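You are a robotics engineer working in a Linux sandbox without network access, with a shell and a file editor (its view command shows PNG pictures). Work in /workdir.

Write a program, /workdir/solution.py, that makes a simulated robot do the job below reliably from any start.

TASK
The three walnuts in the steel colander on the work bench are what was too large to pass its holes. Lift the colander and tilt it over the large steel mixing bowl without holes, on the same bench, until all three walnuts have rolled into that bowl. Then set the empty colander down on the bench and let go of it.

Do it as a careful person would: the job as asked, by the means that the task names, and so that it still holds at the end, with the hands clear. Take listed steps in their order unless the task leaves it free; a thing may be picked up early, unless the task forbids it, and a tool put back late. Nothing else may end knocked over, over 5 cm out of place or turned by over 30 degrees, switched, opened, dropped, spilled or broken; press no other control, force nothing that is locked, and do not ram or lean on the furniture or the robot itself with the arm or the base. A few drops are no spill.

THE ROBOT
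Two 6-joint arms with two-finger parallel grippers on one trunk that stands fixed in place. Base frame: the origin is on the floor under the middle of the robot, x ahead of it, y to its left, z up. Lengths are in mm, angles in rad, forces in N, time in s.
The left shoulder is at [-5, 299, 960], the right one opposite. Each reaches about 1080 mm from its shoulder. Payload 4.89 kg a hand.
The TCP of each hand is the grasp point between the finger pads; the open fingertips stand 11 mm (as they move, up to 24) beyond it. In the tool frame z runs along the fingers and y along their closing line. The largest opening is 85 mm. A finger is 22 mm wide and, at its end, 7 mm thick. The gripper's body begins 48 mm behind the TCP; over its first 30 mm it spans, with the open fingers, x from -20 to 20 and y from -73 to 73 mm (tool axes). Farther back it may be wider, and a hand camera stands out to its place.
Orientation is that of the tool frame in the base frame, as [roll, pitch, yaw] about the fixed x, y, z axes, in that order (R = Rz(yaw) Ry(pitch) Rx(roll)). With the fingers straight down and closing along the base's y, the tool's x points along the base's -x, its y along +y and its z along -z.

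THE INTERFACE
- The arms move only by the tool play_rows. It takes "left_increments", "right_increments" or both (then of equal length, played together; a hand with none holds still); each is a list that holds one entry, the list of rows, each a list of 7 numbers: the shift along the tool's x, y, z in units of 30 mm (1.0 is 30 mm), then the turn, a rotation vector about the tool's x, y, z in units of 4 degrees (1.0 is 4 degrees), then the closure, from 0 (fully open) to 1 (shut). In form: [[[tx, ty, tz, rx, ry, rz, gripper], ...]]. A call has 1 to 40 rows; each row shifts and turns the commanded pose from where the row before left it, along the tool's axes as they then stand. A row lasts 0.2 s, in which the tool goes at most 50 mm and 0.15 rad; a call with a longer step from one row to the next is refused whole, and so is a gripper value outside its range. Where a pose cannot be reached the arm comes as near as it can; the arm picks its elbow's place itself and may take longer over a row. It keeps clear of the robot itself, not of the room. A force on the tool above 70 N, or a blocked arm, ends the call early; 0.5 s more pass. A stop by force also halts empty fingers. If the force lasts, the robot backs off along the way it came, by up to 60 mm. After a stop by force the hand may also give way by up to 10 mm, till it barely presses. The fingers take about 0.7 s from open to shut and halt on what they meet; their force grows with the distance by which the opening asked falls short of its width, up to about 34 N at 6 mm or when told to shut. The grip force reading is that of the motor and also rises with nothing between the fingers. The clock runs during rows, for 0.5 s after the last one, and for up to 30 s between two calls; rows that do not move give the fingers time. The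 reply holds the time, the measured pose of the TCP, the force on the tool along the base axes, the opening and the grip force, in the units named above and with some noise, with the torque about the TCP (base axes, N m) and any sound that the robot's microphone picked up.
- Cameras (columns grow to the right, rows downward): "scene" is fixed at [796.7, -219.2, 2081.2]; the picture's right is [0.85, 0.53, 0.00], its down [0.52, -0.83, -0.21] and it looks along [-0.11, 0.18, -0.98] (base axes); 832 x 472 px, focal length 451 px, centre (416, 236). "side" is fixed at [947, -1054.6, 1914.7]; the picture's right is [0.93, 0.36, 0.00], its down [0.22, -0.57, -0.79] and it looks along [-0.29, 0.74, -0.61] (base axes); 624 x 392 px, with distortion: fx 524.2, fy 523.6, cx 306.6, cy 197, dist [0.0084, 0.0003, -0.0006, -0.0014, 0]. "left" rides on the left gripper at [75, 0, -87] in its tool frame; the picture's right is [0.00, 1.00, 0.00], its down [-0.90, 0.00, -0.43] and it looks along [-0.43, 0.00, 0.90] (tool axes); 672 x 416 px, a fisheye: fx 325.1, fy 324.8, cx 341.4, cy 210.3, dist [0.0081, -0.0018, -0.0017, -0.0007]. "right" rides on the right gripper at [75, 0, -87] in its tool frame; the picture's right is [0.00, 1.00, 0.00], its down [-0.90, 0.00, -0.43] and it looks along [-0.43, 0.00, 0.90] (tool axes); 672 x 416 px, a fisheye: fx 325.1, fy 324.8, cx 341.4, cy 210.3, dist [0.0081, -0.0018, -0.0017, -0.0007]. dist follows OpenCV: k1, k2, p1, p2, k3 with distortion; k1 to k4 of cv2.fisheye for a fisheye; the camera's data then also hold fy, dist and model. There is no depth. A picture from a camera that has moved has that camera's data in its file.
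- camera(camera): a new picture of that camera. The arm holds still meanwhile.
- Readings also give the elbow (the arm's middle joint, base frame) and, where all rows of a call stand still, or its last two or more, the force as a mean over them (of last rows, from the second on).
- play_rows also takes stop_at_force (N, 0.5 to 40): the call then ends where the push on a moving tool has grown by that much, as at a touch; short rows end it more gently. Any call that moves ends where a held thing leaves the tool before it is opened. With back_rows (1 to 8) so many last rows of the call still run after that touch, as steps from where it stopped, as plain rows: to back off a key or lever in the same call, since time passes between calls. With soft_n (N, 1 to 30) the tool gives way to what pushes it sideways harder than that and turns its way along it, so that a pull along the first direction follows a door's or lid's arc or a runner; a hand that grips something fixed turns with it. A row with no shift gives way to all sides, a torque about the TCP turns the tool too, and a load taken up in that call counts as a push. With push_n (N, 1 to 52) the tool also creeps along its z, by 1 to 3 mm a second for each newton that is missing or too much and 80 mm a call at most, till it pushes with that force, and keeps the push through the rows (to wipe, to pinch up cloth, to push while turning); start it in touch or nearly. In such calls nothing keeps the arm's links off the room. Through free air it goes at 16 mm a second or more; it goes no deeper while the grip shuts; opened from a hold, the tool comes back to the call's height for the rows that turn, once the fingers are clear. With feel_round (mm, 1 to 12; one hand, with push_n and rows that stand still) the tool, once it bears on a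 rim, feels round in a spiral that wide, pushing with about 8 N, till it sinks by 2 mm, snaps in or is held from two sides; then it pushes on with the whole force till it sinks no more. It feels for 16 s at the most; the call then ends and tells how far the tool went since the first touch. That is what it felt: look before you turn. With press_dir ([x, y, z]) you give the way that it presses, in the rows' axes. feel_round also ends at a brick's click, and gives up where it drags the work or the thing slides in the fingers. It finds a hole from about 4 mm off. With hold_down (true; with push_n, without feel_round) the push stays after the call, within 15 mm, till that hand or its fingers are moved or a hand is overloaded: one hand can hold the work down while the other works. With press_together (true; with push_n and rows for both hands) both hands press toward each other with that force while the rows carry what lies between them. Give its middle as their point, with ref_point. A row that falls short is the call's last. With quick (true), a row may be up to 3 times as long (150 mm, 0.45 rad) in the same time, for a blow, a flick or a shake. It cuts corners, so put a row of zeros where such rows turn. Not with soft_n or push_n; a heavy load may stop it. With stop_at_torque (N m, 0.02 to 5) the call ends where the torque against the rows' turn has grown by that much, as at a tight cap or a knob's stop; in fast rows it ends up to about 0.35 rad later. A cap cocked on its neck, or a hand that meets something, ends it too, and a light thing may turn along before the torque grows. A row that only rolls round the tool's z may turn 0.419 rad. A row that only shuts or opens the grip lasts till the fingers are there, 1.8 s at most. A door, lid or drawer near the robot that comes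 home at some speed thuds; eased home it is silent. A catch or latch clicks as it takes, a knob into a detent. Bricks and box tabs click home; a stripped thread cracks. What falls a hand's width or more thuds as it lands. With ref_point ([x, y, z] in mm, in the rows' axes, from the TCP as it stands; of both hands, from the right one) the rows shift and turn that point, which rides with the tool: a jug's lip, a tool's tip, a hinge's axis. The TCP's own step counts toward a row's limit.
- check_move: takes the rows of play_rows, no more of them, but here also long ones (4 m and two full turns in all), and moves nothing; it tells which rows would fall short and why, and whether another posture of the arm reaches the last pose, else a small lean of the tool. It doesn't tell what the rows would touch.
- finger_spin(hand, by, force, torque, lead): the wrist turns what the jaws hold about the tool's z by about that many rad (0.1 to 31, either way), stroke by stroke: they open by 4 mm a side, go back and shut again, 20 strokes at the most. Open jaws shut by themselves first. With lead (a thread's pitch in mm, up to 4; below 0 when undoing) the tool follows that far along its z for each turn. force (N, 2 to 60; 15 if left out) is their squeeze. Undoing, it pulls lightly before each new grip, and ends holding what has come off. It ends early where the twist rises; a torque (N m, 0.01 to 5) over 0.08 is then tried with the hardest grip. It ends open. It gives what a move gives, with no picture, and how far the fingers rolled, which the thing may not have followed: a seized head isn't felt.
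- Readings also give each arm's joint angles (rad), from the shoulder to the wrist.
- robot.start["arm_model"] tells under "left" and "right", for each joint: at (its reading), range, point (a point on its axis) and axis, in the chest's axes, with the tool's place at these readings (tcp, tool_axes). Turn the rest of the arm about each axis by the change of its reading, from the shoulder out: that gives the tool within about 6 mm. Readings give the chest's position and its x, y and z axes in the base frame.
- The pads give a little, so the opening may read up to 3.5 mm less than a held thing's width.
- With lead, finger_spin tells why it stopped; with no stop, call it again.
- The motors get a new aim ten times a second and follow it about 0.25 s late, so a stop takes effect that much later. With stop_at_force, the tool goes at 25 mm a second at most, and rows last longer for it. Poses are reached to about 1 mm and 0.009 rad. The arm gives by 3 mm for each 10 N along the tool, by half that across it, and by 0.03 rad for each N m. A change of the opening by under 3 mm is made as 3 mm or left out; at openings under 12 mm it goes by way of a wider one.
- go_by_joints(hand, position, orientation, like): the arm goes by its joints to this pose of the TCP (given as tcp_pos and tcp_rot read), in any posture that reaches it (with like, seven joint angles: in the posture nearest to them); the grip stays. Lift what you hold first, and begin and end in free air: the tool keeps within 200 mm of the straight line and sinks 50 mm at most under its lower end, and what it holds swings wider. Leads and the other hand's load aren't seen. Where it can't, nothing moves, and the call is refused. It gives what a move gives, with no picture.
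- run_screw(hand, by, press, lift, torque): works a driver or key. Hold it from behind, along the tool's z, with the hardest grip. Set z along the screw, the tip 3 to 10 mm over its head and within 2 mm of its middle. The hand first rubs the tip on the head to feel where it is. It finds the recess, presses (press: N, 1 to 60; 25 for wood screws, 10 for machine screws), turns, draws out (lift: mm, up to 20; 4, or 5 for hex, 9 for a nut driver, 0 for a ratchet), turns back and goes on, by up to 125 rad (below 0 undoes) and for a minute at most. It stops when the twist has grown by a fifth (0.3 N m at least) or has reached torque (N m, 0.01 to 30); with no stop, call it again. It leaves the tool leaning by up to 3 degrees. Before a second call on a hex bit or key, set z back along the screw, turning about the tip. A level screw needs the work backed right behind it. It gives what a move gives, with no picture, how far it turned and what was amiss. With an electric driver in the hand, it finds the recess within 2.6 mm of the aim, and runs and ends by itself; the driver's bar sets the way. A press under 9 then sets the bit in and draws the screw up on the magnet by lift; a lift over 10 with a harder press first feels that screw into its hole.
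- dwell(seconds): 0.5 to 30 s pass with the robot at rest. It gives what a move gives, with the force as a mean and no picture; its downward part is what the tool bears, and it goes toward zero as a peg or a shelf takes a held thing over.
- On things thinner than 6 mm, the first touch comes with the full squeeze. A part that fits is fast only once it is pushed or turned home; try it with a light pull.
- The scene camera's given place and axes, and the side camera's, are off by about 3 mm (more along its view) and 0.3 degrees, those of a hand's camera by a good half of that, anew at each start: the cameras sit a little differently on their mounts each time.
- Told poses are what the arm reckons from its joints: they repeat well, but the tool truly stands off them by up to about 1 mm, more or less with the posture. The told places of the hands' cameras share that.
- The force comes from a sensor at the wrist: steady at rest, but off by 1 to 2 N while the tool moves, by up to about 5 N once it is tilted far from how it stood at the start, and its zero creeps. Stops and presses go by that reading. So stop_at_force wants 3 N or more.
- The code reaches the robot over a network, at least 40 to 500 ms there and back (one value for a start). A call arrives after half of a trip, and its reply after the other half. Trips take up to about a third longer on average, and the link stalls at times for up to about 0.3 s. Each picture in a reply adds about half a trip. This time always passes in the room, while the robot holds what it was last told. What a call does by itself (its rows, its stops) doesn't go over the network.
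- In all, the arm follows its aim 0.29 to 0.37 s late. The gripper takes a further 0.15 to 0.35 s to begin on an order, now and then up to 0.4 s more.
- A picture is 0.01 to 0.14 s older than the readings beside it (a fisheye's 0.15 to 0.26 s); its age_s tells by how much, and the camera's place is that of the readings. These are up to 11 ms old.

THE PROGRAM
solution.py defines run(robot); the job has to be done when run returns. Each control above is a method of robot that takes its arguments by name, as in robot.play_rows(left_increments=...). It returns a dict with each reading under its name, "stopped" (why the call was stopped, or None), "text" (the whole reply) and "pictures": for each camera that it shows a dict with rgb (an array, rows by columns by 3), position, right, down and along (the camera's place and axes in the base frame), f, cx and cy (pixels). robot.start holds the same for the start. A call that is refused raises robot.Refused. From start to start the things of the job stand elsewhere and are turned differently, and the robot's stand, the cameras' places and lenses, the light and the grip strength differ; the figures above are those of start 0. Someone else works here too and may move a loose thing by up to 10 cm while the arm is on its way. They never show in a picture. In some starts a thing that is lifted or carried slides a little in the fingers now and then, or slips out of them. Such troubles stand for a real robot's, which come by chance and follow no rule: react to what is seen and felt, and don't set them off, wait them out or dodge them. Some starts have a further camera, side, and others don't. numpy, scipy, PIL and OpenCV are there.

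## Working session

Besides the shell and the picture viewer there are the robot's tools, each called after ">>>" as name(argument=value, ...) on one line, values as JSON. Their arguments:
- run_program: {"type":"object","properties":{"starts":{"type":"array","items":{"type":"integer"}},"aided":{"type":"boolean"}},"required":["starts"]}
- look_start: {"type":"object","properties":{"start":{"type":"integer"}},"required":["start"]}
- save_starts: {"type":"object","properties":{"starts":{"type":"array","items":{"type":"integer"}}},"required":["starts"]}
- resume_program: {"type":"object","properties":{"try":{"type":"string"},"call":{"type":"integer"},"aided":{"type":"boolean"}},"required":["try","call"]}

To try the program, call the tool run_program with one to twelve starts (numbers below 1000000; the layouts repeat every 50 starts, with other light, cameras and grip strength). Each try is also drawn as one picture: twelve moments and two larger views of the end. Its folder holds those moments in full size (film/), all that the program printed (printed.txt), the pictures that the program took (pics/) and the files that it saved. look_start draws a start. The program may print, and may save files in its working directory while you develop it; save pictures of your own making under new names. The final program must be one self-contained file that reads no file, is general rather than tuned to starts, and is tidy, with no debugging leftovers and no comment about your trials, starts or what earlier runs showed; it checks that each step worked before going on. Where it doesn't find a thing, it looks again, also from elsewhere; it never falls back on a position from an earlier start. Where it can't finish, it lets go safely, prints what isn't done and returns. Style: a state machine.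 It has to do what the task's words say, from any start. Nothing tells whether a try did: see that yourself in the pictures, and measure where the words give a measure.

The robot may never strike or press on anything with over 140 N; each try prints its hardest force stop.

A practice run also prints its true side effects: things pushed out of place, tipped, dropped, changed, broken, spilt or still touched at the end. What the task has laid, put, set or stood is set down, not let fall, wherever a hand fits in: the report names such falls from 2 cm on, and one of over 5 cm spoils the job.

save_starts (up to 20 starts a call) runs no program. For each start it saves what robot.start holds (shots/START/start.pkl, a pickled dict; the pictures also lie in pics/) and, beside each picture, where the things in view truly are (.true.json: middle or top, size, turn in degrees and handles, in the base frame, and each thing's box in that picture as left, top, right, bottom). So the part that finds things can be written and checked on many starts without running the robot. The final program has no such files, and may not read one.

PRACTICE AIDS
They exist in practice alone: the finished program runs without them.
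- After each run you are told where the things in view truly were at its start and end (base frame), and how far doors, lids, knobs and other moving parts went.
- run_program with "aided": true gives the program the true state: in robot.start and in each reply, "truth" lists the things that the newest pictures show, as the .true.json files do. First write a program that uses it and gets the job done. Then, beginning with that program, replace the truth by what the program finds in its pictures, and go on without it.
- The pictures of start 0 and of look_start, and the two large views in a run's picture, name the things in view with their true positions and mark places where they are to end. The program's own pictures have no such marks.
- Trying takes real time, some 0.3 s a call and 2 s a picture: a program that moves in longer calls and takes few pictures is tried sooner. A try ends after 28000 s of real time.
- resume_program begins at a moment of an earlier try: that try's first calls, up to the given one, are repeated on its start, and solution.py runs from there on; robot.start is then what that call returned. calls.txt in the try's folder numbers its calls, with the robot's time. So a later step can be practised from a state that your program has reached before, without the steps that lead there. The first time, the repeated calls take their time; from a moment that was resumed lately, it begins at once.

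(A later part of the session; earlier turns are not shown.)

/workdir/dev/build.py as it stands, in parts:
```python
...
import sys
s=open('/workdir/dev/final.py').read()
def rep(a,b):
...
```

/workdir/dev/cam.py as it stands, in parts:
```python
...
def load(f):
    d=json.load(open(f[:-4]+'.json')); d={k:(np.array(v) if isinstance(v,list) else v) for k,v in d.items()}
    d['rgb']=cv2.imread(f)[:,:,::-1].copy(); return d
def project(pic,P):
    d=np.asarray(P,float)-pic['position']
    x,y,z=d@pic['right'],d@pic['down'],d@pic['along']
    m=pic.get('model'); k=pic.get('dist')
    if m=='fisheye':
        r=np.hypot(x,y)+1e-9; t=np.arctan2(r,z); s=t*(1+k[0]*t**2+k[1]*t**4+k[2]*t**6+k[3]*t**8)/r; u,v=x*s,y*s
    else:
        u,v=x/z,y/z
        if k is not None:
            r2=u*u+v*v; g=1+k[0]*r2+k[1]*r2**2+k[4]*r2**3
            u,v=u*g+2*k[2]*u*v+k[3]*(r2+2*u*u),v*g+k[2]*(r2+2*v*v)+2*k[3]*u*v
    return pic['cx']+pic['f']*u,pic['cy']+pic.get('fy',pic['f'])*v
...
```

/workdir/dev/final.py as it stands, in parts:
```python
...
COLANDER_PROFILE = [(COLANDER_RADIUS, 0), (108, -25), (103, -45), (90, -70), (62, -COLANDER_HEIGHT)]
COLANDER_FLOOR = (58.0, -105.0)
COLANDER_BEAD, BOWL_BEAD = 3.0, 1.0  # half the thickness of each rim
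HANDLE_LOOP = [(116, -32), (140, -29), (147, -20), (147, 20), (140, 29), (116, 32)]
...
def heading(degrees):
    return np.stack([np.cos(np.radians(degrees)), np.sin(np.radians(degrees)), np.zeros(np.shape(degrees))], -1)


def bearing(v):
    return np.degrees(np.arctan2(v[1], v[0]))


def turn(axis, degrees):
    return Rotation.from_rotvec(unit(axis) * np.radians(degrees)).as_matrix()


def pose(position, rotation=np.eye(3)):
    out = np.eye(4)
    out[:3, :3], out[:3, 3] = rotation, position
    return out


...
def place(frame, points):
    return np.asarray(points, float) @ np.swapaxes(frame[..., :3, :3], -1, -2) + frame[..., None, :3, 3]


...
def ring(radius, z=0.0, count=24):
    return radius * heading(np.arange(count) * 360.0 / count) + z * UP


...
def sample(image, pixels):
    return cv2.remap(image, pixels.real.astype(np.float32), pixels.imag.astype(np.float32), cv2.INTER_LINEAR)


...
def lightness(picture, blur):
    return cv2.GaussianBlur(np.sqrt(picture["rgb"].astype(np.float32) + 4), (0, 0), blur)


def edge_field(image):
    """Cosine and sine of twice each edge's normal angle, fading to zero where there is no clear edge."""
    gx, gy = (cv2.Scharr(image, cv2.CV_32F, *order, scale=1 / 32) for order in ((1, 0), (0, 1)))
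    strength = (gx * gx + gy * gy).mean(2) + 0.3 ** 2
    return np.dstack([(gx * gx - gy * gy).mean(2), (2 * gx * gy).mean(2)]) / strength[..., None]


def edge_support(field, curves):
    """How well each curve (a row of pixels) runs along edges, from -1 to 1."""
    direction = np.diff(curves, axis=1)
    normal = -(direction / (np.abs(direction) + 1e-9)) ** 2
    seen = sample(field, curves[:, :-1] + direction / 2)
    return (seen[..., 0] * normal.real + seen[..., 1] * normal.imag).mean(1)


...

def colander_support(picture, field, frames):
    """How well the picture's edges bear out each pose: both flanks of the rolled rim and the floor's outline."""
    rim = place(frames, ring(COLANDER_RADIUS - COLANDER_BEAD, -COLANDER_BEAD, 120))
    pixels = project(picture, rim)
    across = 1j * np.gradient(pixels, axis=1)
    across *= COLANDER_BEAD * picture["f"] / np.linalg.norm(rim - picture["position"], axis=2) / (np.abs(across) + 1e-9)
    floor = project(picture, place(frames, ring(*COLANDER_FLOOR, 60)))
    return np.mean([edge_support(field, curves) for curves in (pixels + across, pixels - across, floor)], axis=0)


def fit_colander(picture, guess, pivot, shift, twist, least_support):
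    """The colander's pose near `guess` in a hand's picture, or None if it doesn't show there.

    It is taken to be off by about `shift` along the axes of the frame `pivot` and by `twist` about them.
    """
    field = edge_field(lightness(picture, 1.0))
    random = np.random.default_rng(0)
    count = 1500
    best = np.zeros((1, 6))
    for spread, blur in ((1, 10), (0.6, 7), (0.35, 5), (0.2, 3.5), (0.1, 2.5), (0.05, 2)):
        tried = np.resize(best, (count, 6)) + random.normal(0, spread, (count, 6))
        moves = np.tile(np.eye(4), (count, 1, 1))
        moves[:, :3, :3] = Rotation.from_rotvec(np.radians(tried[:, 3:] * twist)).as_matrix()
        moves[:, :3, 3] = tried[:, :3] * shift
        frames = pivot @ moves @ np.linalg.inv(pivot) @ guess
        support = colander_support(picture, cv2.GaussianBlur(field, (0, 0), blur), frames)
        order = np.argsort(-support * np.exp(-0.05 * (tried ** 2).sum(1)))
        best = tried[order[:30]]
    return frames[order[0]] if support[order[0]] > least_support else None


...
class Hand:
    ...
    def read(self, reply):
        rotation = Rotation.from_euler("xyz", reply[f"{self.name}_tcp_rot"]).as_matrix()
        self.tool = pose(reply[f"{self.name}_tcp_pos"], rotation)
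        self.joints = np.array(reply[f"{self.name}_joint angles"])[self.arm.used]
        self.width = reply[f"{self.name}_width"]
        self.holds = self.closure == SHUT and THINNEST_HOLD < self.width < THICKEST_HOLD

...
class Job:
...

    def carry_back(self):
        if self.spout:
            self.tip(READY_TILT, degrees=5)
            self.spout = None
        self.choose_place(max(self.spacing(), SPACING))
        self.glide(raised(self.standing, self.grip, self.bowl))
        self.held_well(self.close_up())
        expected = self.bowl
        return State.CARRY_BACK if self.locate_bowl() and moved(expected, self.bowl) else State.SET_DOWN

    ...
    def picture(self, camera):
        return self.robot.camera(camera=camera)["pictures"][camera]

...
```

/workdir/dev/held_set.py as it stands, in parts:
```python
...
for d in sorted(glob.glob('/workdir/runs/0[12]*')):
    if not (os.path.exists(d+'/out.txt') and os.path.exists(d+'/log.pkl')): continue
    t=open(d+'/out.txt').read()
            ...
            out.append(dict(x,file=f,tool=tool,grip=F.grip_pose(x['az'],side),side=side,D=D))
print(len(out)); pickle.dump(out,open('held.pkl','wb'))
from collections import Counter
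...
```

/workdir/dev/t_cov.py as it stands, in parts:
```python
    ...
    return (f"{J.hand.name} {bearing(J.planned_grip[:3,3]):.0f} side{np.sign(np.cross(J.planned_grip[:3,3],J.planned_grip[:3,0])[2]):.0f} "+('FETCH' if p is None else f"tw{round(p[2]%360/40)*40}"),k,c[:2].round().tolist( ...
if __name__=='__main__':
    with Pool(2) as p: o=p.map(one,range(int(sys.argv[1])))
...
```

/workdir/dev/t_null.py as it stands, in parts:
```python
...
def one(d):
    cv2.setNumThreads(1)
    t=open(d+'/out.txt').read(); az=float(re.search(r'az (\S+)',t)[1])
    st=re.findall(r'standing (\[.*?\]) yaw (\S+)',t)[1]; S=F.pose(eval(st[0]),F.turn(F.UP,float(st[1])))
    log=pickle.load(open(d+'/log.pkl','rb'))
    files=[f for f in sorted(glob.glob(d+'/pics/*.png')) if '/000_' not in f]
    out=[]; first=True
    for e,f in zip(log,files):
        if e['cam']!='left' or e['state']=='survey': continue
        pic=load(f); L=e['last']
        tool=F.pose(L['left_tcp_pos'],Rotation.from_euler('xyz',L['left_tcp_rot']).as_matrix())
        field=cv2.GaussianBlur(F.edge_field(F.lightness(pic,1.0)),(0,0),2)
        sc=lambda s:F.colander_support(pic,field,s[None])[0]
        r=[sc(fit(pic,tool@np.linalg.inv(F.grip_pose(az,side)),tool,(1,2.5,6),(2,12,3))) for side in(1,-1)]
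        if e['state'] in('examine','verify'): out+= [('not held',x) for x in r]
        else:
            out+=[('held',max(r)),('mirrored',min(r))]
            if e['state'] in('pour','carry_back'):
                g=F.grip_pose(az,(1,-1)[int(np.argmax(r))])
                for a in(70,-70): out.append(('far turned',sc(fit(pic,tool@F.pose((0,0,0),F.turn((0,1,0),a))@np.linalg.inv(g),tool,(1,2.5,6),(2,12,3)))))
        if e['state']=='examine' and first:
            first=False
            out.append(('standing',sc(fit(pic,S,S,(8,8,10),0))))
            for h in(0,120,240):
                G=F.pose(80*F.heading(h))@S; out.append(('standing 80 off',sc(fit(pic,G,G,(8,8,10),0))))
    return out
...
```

View /workdir/pics/bead.png

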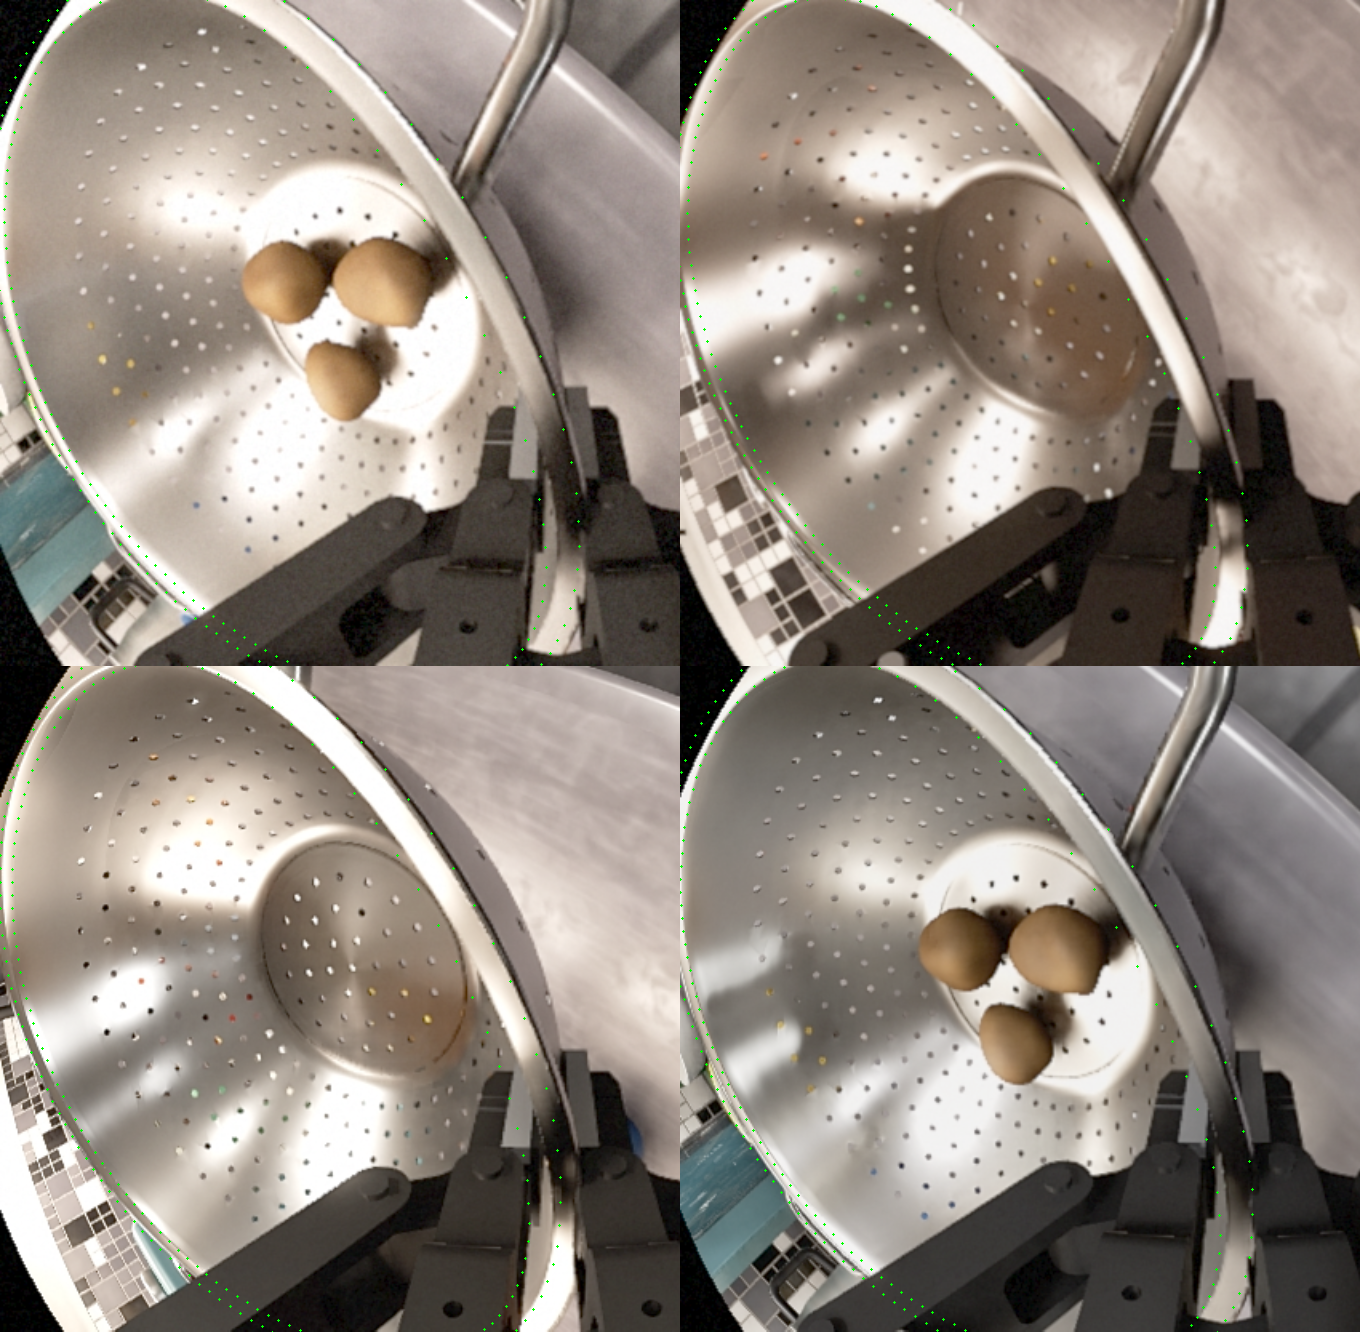

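```bash
cd /workdir/dev; cat > t_cal.py <<'E'
import pickle,glob,re,numpy as np,cv2,final as F
from cam import load
from scipy.optimize import minimize
from scipy.spatial.transform import Rotation
# pairs: the standing colander from the standoff (examine) and in the grip (grasp)
H=[x for x in pickle.load(open('held.pkl','rb')) if x['state']=='grasp' and re.search(r'/01[789]_',x['file'])][::2]
D=[]
for x in H:
    d=x['file'].split('/pics')[0]; t=open(d+'/out.txt').read()
    st=re.findall(r'standing (\[.*?\]) yaw (\S+)',t)[1]; S=F.pose(eval(st[0]),F.turn(F.UP,float(st[1])))
    ps=[load(d+'/pics/011_left.png'),load(x['file'])]
    D.append(dict(S=S,ps=ps,fs=[cv2.GaussianBlur(F.edge_field(F.lightness(p,1.)),(0,0),1.2) for p in ps]))
r=np.arange(104,124,.2); z=np.arange(8,-12,-.2)
ims=[]
for which in(0,1):
  row=[]
  for lo,hi in((0,25),(25,70),(70,120),(120,180)):
    M=np.zeros((len(z),len(r)))
    for d in D:
        p=d['ps'][which]; c=np.linalg.inv(d['S'])@np.r_[p['position'],1]; a0=F.bearing(c)
        for sg in(1,-1):
            h=F.heading(a0+sg*np.linspace(lo,hi,16))
            P=(r[None,:,None,None]*h+z[:,None,None,None]*F.UP).reshape(-1,16,3)
            px=F.project(p,P@d['S'][:3,:3].T+d['S'][:3,3])
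            M+=F.edge_support(d['fs'][which],px).reshape(M.shape)
    M/=2*len(D)
    im=cv2.applyColorMap(cv2.resize(np.clip(M/M.max()*255,0,255).astype('u1'),None,fx=3.4,fy=3.4),cv2.COLORMAP_VIRIDIS)
    for rr in range(104,124,2):
        for zz in range(8,-12,-2): cv2.circle(im,(int((rr-104)*17),int((8-zz)*17)),2 if (rr%10==0 and zz==0) else 0,(255,255,255),-1)
        if rr%4==2: cv2.putText(im,str(rr),(int((rr-104)*17)-10,335),0,.4,(255,255,255))
    cv2.putText(im,f'{which} {lo}-{hi} max {M.max():.2f}',(5,12),0,.45,(255,255,255)); row.append(im)
  ims.append(np.hstack(row))
cv2.imwrite('/workdir/pics/cal.png',np.vstack(ims))
E
OMP_NUM_THREADS=1 python3 t_cal.py
```

```text
(no output)
```

View /workdir/pics/cal.png

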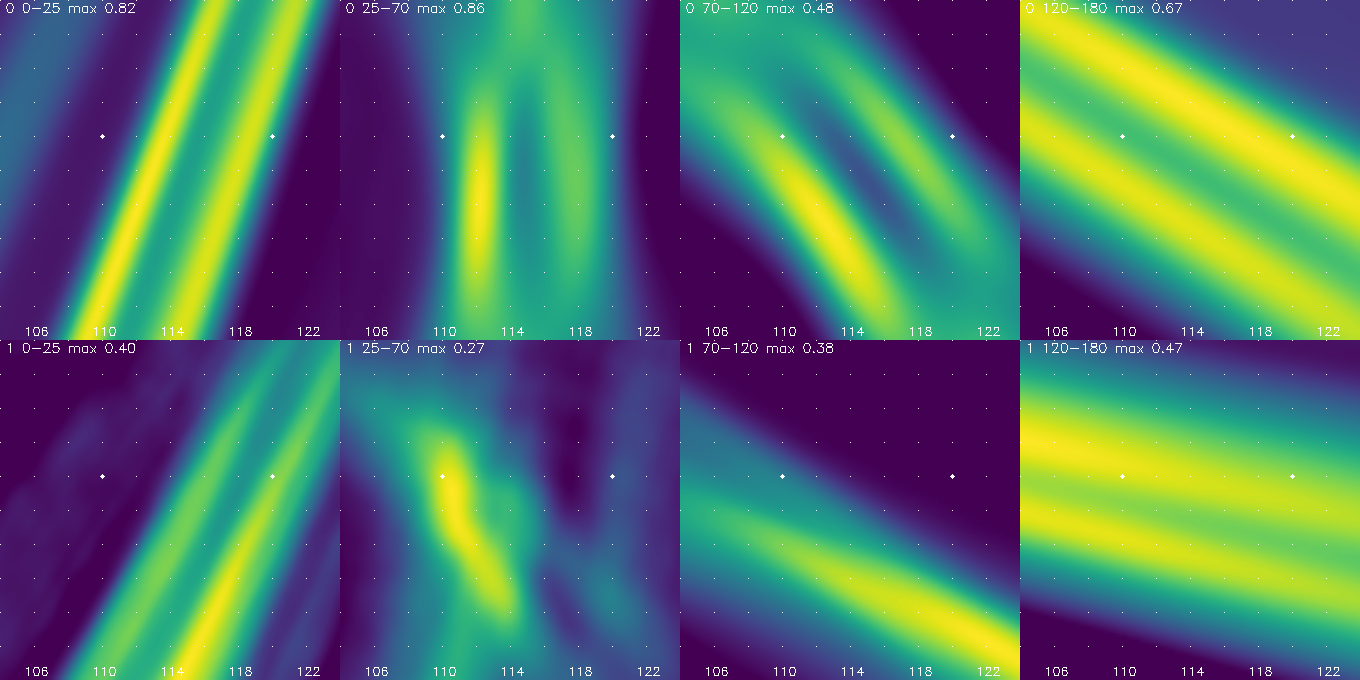

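```bash
cd /workdir/dev; cat > t_fit2.py <<'E'
import pickle,sys,time,numpy as np,cv2,final as F
from final import *
from cam import load
from multiprocessing import Pool
def es(field,curves,mask=1,pw=1):
    d=np.diff(curves,axis=1); L=np.abs(d)+1e-9; n=-(d/L)**2
    s=sample(field,curves[:,:-1]+d/2); w=L**pw
    return ((s[...,0]*n.real+s[...,1]*n.imag)*w*mask).sum(1)/w.sum(1)
def mk(pw,maskfloor,wf=1):
    def sup(pic,field,frames):
        a=[es(field,project(pic,place(frames,ring(r,z,120))),1,pw) for r,z in((112.3,-3.7),(117.8,-1.5))]
        fl=ring(*COLANDER_FLOOR,60); m=1
        if maskfloor:
            eye=place(np.linalg.inv(frames),[pic['position']]); x=fl+(eye-fl)*fl[:,2:]/(fl[:,2:]-eye[...,2:])
            m=(np.linalg.norm(x,axis=2)<112)[:,1:]
        return (a[0]+a[1]+wf*es(field,project(pic,place(frames,fl)),m,pw))/(2+wf)
    return sup
V={'old':F.colander_support,'rings':mk(0,0),'len':mk(1,0),'len+mask':mk(1,1),'len wf.5':mk(1,0,.5)}
def fit(sup,pic,fields,guess,pivot,shift,twist,seed=0,count=500):
    random=np.random.default_rng(seed); best=np.zeros((1,6))
    for spread,f in zip((1,.6,.35,.2,.1,.05),fields):
        tried=np.resize(best,(count,6))+random.normal(0,spread,(count,6))
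        moves=np.tile(np.eye(4),(count,1,1)); moves[:,:3,:3]=Rotation.from_rotvec(np.radians(tried[:,3:]*twist)).as_matrix(); moves[:,:3,3]=tried[:,:3]*shift
        frames=pivot@moves@np.linalg.inv(pivot)@guess; s=sup(pic,f,frames)
        order=np.argsort(-s*np.exp(-.05*(tried**2).sum(1))); best=tried[order[:count//50]]
    return frames[order[0]],s[order[0]]
def one(x):
    cv2.setNumThreads(1); pic=load(x['file']); f=edge_field(lightness(pic,1.)); fields=[cv2.GaussianBlur(f,(0,0),b) for b in(10,7,5,3.5,2.5,2)]
    o={}
    for k,sup in V.items():
        R=[]
        for a in(-16,-8,0,8,14,22):
            fr,s=fit(sup,pic,fields,x['tool']@pose((0,0,0),turn((0,1,0),a))@np.linalg.inv(x['grip']),x['tool'],(1,2.5,6),(2,3,3))
            D=np.linalg.inv(x['grip'])@np.linalg.inv(fr)@x['tool']; R.append((s,np.degrees(Rotation.from_matrix(D[:3,:3]).as_rotvec())[1]))
        s,a=max(R); o[k]=(a,s,max(t for t,b in R if abs(b-a)>6))
    return x,o
if __name__=='__main__':
    H=sorted(pickle.load(open('held.pkl','rb')),key=lambda x:x['score']); H=H[:20]+H[40::50]
    with Pool(2) as p:
        for x,o in p.imap(one,H): print(x['file'][14:-13],x['state'][:5],' | '.join(f"{k} {a:.0f}: {s:.2f}/{r:.2f}" for k,(a,s,r) in o.items()),flush=True)
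E
OMP_NUM_THREADS=1 timeout 570 python3 t_fit2.py
```

```text
019_start86/pics carry old -18: 0.14/0.11 | rings -17: 0.18/0.11 | len -18: 0.24/0.16 | len+mask -18: 0.25/0.14 | len wf.5 -18: 0.27/0.16
019_start56/pics carry old -13: 0.13/0.12 | rings -12: 0.17/0.13 | len -13: 0.25/0.20 | len+mask -12: 0.25/0.17 | len wf.5 -12: 0.28/0.22
019_start606/pics carry old 1: 0.12/0.11 | rings -17: 0.15/0.14 | len -17: 0.23/0.20 | len+mask -17: 0.25/0.17 | len wf.5 -14: 0.28/0.21
017_start56/pics carry old -9: 0.14/0.13 | rings -8: 0.19/0.15 | len -9: 0.26/0.23 | len+mask -11: 0.26/0.19 | len wf.5 -9: 0.29/0.25
015_start20/pics carry old -13: 0.18/0.15 | rings -13: 0.20/0.15 | len -12: 0.26/0.20 | len+mask -13: 0.26/0.16 | len wf.5 -12: 0.28/0.22
017_start86/pics carry old -15: 0.15/0.12 | rings -15: 0.19/0.12 | len -15: 0.25/0.16 | len+mask -14: 0.26/0.14 | len wf.5 -14: 0.28/0.18
018_start163/pics carry old -13: 0.15/0.12 | rings -12: 0.19/0.13 | len -12: 0.25/0.19 | len+mask -12: 0.26/0.18 | len wf.5 -12: 0.28/0.19
019_start606/pics pour old -10: 0.15/0.12 | rings -10: 0.18/0.14 | len -10: 0.21/0.18 | len+mask -10: 0.20/0.15 | len wf.5 -10: 0.22/0.19
015_start17/pics pour old 1: 0.16/0.13 | rings 1: 0.16/0.13 | len -1: 0.20/0.15 | len+mask -1: 0.19/0.17 | len wf.5 -1: 0.21/0.16
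015_start20/pics pour old -11: 0.16/0.13 | rings -10: 0.17/0.13 | len -12: 0.21/0.17 | len+mask -13: 0.22/0.13 | len wf.5 -11: 0.22/0.17
019_start1019/pics carry old -12: 0.16/0.13 | rings -11: 0.21/0.13 | len -11: 0.27/0.19 | len+mask -12: 0.27/0.19 | len wf.5 -12: 0.30/0.22
014_start2/pics carry old -8: 0.17/0.14 | rings -6: 0.21/0.15 | len -6: 0.27/0.22 | len+mask -7: 0.26/0.18 | len wf.5 -6: 0.29/0.23
016_start26/pics carry old -7: 0.17/0.11 | rings -7: 0.20/0.12 | len -8: 0.27/0.19 | len+mask -8: 0.28/0.18 | len wf.5 -8: 0.30/0.21
014_start2/pics pour old -7: 0.18/0.14 | rings -7: 0.20/0.15 | len -7: 0.24/0.15 | len+mask -7: 0.22/0.16 | len wf.5 -7: 0.23/0.19
014_start37/pics/ aim old -5: 0.18/0.16 | rings -5: 0.20/0.16 | len -5: 0.25/0.18 | len+mask -5: 0.21/0.13 | len wf.5 -2: 0.25/0.18
016_start17/pics pour old 1: 0.18/0.13 | rings -1: 0.20/0.14 | len -0: 0.24/0.16 | len+mask -1: 0.22/0.18 | len wf.5 0: 0.24/0.16
017_start86/pics pour old -9: 0.18/0.14 | rings -9: 0.20/0.15 | len -9: 0.23/0.19 | len+mask -9: 0.21/0.16 | len wf.5 -9: 0.22/0.21
018_start163/pics pour old -9: 0.18/0.13 | rings -10: 0.20/0.15 | len -9: 0.24/0.18 | len+mask -9: 0.22/0.17 | len wf.5 -9: 0.24/0.20
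019_start606/pics aim old -10: 0.19/0.15 | rings -9: 0.22/0.16 | len -10: 0.25/0.21 | len+mask -8: 0.25/0.14 | len wf.5 -10: 0.27/0.23
012_start20/pics pour old -1: 0.19/0.10 | rings -1: 0.19/0.10 | len -1: 0.22/0.13 | len+mask -1: 0.21/0.16 | len wf.5 -0: 0.23/0.12
014_start2/pics aim old -3: 0.22/0.14 | rings -5: 0.23/0.14 | len -5: 0.26/0.18 | len+mask -5: 0.26/0.15 | len wf.5 -3: 0.27/0.20
018_start431/pics pour old -0: 0.23/0.09 | rings -0: 0.24/0.09 | len -0: 0.28/0.13 | len+mask -1: 0.26/0.13 | len wf.5 -0: 0.26/0.13
013_start23/pics aim old -0: 0.25/0.11 | rings 1: 0.26/0.17 | len -1: 0.29/0.15 | len+mask 1: 0.28/0.17 | len wf.5 1: 0.30/0.21
013_start24/pics pour old 2: 0.26/0.06 | rings 1: 0.27/0.06 | len -1: 0.33/0.18 | len+mask -1: 0.31/0.14 | len wf.5 -1: 0.34/0.18
013_start25/pics aim old -0: 0.27/0.12 | rings -0: 0.29/0.12 | len -0: 0.32/0.20 | len+mask -0: 0.30/0.15 | len wf.5 -0: 0.32/0.20
013_start26/pics aim old 0: 0.28/0.14 | rings 0: 0.32/0.15 | len -0: 0.36/0.17 | len+mask 0: 0.32/0.15 | len wf.5 0: 0.37/0.20
018_start431/pics grasp old -0: 0.30/0.11 | rings 0: 0.32/0.12 | len 0: 0.36/0.17 | len+mask -0: 0.33/0.16 | len wf.5 0: 0.35/0.19
018_start222/pics lift old 1: 0.29/0.09 | rings 1: 0.33/0.07 | len 1: 0.38/0.22 | len+mask 1: 0.35/0.21 | len wf.5 1: 0.40/0.23
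014_start39/pics aim old 1: 0.32/0.09 | rings 1: 0.35/0.08 | len 1: 0.36/0.19 | len+mask 1: 0.35/0.16 | len wf.5 1: 0.36/0.19
018_start103/pics grasp old 1: 0.36/0.09 | rings 1: 0.40/0.10 | len 1: 0.44/0.22 | len+mask 1: 0.40/0.17 | len wf.5 1: 0.43/0.22
```

```bash
cd /workdir/dev; python3 - <<'E'
s=open('final.py').read()
def rep(a,b):
    global s
    assert s.count(a)==1,a; s=s.replace(a,b)
rep("COLANDER_FLOOR = (58.0, -105.0)\n","FLANGE_OUTSIDE, FLANGE_INSIDE, FLOOR_OUTLINE = (117.8, -1.5), (112.3, -3.7), (58.0, -105.0)  # (radius, z)\n")
rep('''def edge_support(field, curves):
    """How well each curve (a row of pixels) runs along edges, from -1 to 1."""
    direction = np.diff(curves, axis=1)
    normal = -(direction / (np.abs(direction) + 1e-9)) ** 2
    seen = sample(field, curves[:, :-1] + direction / 2)
    return (seen[..., 0] * normal.real + seen[..., 1] * normal.imag).mean(1)
''','''def edge_support(field, curves, unhidden=True):
    """How much of each curve's length (a row of pixels) runs along edges, from -1 to 1."""
    direction = np.diff(curves, axis=1)
    length = np.abs(direction) + 1e-9
    normal = -(direction / length) ** 2
    seen = sample(field, curves[:, :-1] + direction / 2)
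    return np.average(unhidden * (seen[..., 0] * normal.real + seen[..., 1] * normal.imag), axis=1, weights=length)
''')
a=s.index("def colander_support"); b=s.index("def fit_colander")
s=s[:a]+'''def colander_support(picture, field, frames):
    """How well the picture bears out each pose: the flange's edges, and the floor's as seen through the mouth."""
    floor, eye = ring(*FLOOR_OUTLINE, 60), place(np.linalg.inv(frames), [picture["position"]])
    at_mouth = floor + (eye - floor) * floor[:, 2:] / (floor[:, 2:] - eye[..., 2:])
    outlines = [(ring(*FLANGE_OUTSIDE, 120), True), (ring(*FLANGE_INSIDE, 120), True),
                (floor, np.linalg.norm(at_mouth[:, 1:], axis=2) < FLANGE_INSIDE[0])]
    return np.mean([edge_support(field, project(picture, place(frames, points)), unhidden)
                    for points, unhidden in outlines], axis=0)


'''+s[b:]
open('final.py','w').write(s)
E
cat > t_fit3.py <<'E'
import pickle,sys,time,numpy as np,cv2,final as F
from final import *
from cam import load
from multiprocessing import Pool
from t_fit2 import fit
def rel(x,fr):
    D=np.linalg.inv(x['grip'])@np.linalg.inv(fr)@x['tool']; return np.r_[D[:3,3],np.degrees(Rotation.from_matrix(D[:3,:3]).as_rotvec())]
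def one(x):
    cv2.setNumThreads(1); pic=load(x['file']); f=edge_field(lightness(pic,1.)); f2=cv2.GaussianBlur(f,(0,0),2)
    fr=fit_colander(pic,x['tool']@np.linalg.inv(x['grip']),x['tool'],(1,2.5,6),(2,14,3),-1)
    return x,rel(x,fr),colander_support(pic,f2,fr[None])[0]
if __name__=='__main__':
    H=pickle.load(open('held.pkl','rb'))
    with Pool(2) as p: R=p.map(one,H)
    pickle.dump(R,open('fit3.pkl','wb'))
    print('score q',np.round(np.quantile([s for _,_,s in R],[0,.01,.05,.5,1]),3))
    for x,r,s in R:
        if s<.21 or abs(r[4]-x['r'][1])>3.5 or abs(r[2]-x['t'][2])>5: print(x['file'][14:],x['state'],x['score'],x['t'],x['r'],'->',round(s,2),np.round(r,1))
    for st in('grasp','lift','aim','pour','carry_back'):
        A=np.array([r for x,r,s in R if x['state']==st and x['az']==110 and x['hand']=='left']); B=np.array([x['t']+x['r'] for x,r,s in R if x['state']==st and x['az']==110 and x['hand']=='left'])
        print(st,'new',np.round(A.mean(0),1),np.round(A.std(0),1),'old',np.round(B.mean(0),1),np.round(B.std(0),1))
E
time OMP_NUM_THREADS=1 timeout 570 python3 t_fit3.py
```

```text
score q [0.192 0.212 0.241 0.307 0.399]
012_start20/pics/031_left.png aim 0.22 [-0.1, -1.0, -3.3] [-0.1, 3.1, 1.5] -> 0.25 [-0.   2.9 -0.3  1.4 -0.9  1.2]
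015_start17/pics/031_left.png pour 0.16 [0.1, -0.1, -3.1] [0.5, -1.4, 2.3] -> 0.19 [-0.   3.3 -0.2  0.7 -1.2  0.9]
015_start17/pics/036_left.png carry_back 0.22 [-0.1, 0.1, -6.2] [1.1, 0.3, 1.1] -> 0.28 [-0.2  3.4 -0.2  0.5 -2.4  1. ]
015_start20/pics/031_left.png pour 0.16 [-0.4, 0.8, 3.1] [-0.3, -8.0, 1.6] -> 0.22 [  0.3   3.9  -2.3   0.7 -11.6   2.3]
015_start20/pics/035_left.png carry_back 0.15 [-0.4, 0.8, 3.1] [-0.3, -8.0, 1.6] -> 0.25 [  0.2   3.4  -3.3   0.9 -12.2   2.4]
015_start34/pics/038_left.png pour 0.21 [-0.3, -0.1, -0.5] [-1.5, -5.8, -0.6] -> 0.26 [ 0.4 -2.  -6.1 -2.8 -4.2 -2.1]
017_start86/pics/040_left.png carry_back 0.15 [0.1, -1.2, -2.9] [-1.1, -8.5, -0.5] -> 0.26 [  0.7  -1.2  -4.2  -0.4 -14.5  -2.9]
019_start56/pics/039_left.png carry_back 0.12 [-0.0, 2.8, 1.0] [-1.2, 0.8, 0.6] -> 0.25 [ -0.1  -0.8  -1.8  -0.4 -11.   -2.5]
019_start606/pics/035_left.png pour 0.15 [-0.1, -1.1, -1.8] [-0.8, -10.3, -1.3] -> 0.2 [ 0.2 -1.5 -2.6 -0.8 -9.9 -2. ]
019_start606/pics/039_left.png carry_back 0.12 [-0.0, 2.6, -0.8] [-0.2, 1.3, 2.6] -> 0.24 [  0.1  -2.   -2.5  -0.3 -13.2  -1.8]
019_start86/pics/040_left.png carry_back 0.11 [0.7, -0.8, -4.7] [-2.2, -12.3, -3.1] -> 0.25 [  1.5  -2.1  -5.   -0.5 -17.3  -3.1]
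grasp new [-0.  -2.  -0.8 -0.6  0.6 -0.1] [0.2 0.8 0.7 0.2 0.3 0.4] old [ 0.  -1.3  0.1 -0.6  0.4 -0.3] [0.1 0.7 0.8 0.3 0.5 0.5]
lift new [-0.  -1.9 -1.7 -0.6  1.   0.1] [0.2 0.8 1.3 0.2 0.4 0.5] old [-0.1 -1.  -2.2 -0.7  1.3 -0.2] [0.1 0.9 0.8 0.4 0.5 0.5]
aim new [ 0.  -2.  -2.2 -0.7 -0.6 -0.3] [0.2 0.9 1.6 0.3 2.  0.6] old [-0.  -1.1 -1.2 -0.6 -0.5 -0.8] [0.2 0.9 1.9 0.5 2.3 0.6]
pour new [-0.  -2.  -1.3 -1.6 -1.2 -0.7] [0.3 1.  1.3 0.6 2.3 0.7] old [-0.  -1.5  0.1 -1.3 -1.5 -0.6] [0.2 1.  1.1 0.6 2.3 0.7]
carry_back new [ 0.1 -1.9 -2.3 -0.8 -0.9 -0.3] [0.2 0.9 1.7 0.2 3.  0.8] old [-0.  -0.7 -2.7 -0.8 -0.5 -0.6] [0.2 1.2 1.3 0.5 3.5 0.8]
real	1m2.910s
user	1m45.076s
sys	0m19.219s
```

```bash
cd /workdir/dev; sed -i "s/(2,12,3))/(2,14,3),-1)/g; s/(8,8,10),0)/(8,8,10),0,-1)/g; s/Pool(4)/Pool(2)/" t_null.py; OMP_NUM_THREADS=1 timeout 550 python3 t_null.py
python3 - <<'E'
import pickle,re,numpy as np,collections
R=pickle.load(open('fit3.pkl','rb')); G=collections.defaultdict(dict)
for x,r,s in R:
    d=x['file'].split('/pics')[0]; m=re.findall(r'spout \[(\S+),',open(d+'/out.txt').read())
    if m and x['hand']=='left' and x['az']>0 and not re.search('/01[456]_',d):
        k=(x['az'],round(float(m[0])-(x['az']-180),-1)); G[k][d]=max(G[k].get(d,0),abs(r[4]))
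for k in sorted(G): print('grip azimuth, lip aside',k,np.round(sorted(G[k].values())).astype(int))
E
cat t_all.py t_cov.py
```

```text
far turned 96 [0.034 0.06  0.095 0.124 0.135]
held 144 [0.212 0.25  0.298 0.37  0.398]
mirrored 144 [0.045 0.052 0.079 0.113 0.13 ]
not held 148 [0.029 0.044 0.071 0.152 0.164]
standing 24 [0.543 0.544 0.562 0.603 0.611]
standing 80 off 72 [0.063 0.066 0.105 0.15  0.158]
grip azimuth, lip aside (110.0, -40.0) [ 1 10]
grip azimuth, lip aside (110.0, -20.0) [0 1 1 1 1 1 1 1 1 1 1 1 1 1 1 2 3 3 3 3 3 4]
grip azimuth, lip aside (110.0, 0.0) [1]
grip azimuth, lip aside (130.0, -40.0) [ 1  1  1  1  1  1  1  1  1  1  4  7  8  9 11 12 14 17]
grip azimuth, lip aside (130.0, -20.0) [1 2 2]
grip azimuth, lip aside (150.0, -40.0) [ 1  1  1  1  1  1  1  1  1  6  8  9 11 13]
import pickle,time,json,sys,os
from final import *
np.set_printoptions(precision=2,suppress=True,linewidth=200)
from multiprocessing import Pool
class R:
    Refused=RuntimeError
    def __init__(s,S): s.start=S
def one(i):
    cv2.setNumThreads(1)
    S=pickle.load(open(f'../shots/{i}/start.pkl','rb'));T={x['name']:x for c in('side','scene') if os.path.exists(f'../shots/{i}/pics/000_{c}.true.json') for x in json.load(open(f'../shots/{i}/pics/000_{c}.true.json'))['things']}
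    b=np.array(T['mixer bowl']['centre'])-18.5*heading(T['mixer bowl']['yaw'])+75*UP;c=np.array(T['colander']['centre'])+63*UP
    t=time.process_time(); f=find_vessels([S['pictures'][k] for k in('scene','left','right')]); t1=time.process_time()-t
    if not f: return f'{i} NOT FOUND'
    J=Job(R(S)); J.standing,J.bowl=f; t=time.process_time(); st=J.plan()
    return f"{i} {(f[0][:3,3]-c).round()} yaw {bearing(f[0][:3,0]):.0f} {(f[1]-b).round()} {t1:.1f}s {st.name} {J.hand.name} {bearing(J.planned_grip[:3,3]):.0f} {time.process_time()-t:.1f}s views {len(plan_views(J.hand,J.bowl))}"
if __name__=='__main__':
    with Pool(4) as p: print('\n'.join(p.map(one,eval(sys.argv[1]))))
import pickle,time,json,sys,os,io,contextlib
from final import *
from t_all import R
from multiprocessing import Pool
def one(k):
    rng=np.random.default_rng(k); i=k%40
    S=pickle.load(open(f'../shots/{i}/start.pkl','rb'));T={x['name']:x for c in('side','scene') for x in json.load(open(f'../shots/{i}/pics/000_{c}.true.json'))['things']}
    b0=np.array(T['mixer bowl']['centre'])-18.5*heading(T['mixer bowl']['yaw'])+75*UP;c0=np.array(T['colander']['centre'])+63*UP
    while True:
        d=heading(rng.uniform(0,360))*rng.uniform(60,100)*(k>=40); who=rng.integers(2)
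        b,c=b0+d*who,c0+d*(1-who); yaw=rng.uniform(-20,20)*(1-who)*(k>=40)
        if k<40 or min(b[0],c[0])>c0[0]-55 and np.linalg.norm((b-c)[:2])>225 and c[0]<c0[0]+50: break
    J=Job(R(S)); J.standing,J.bowl=pose(c,turn(UP,yaw)),b
    with contextlib.redirect_stdout(io.StringIO()): st=J.plan()
    if st is State.GIVE_UP: return ('NONE',k,c[:2].round().tolist(),b[:2].round().tolist())
    post=[g[2] for g in plan_grips(J.hand,J.standing,b) if np.allclose(g[1],J.planned_grip)][0]
    p=plan_pour(J.hand.arm,post,raised(J.standing,J.planned_grip,b),J.planned_grip,b)
    return (f"{J.hand.name} {bearing(J.planned_grip[:3,3]):.0f} side{np.sign(np.cross(J.planned_grip[:3,3],J.planned_grip[:3,0])[2]):.0f} "+('FETCH' if p is None else f"tw{round(p[2]%360/40)*40}"),k,c[:2].round().tolist(),b[:2].round().tolist())
if __name__=='__main__':
    with Pool(2) as p: o=p.map(one,range(int(sys.argv[1])))
    for key,n in sorted(Counter(x[0] for x in o).items()): print(key,n,sum(x[1]<40 for x in o if x[0]==key),[x[1:] for x in o if x[0]==key][:7 if key=='NONE' else 2])
```

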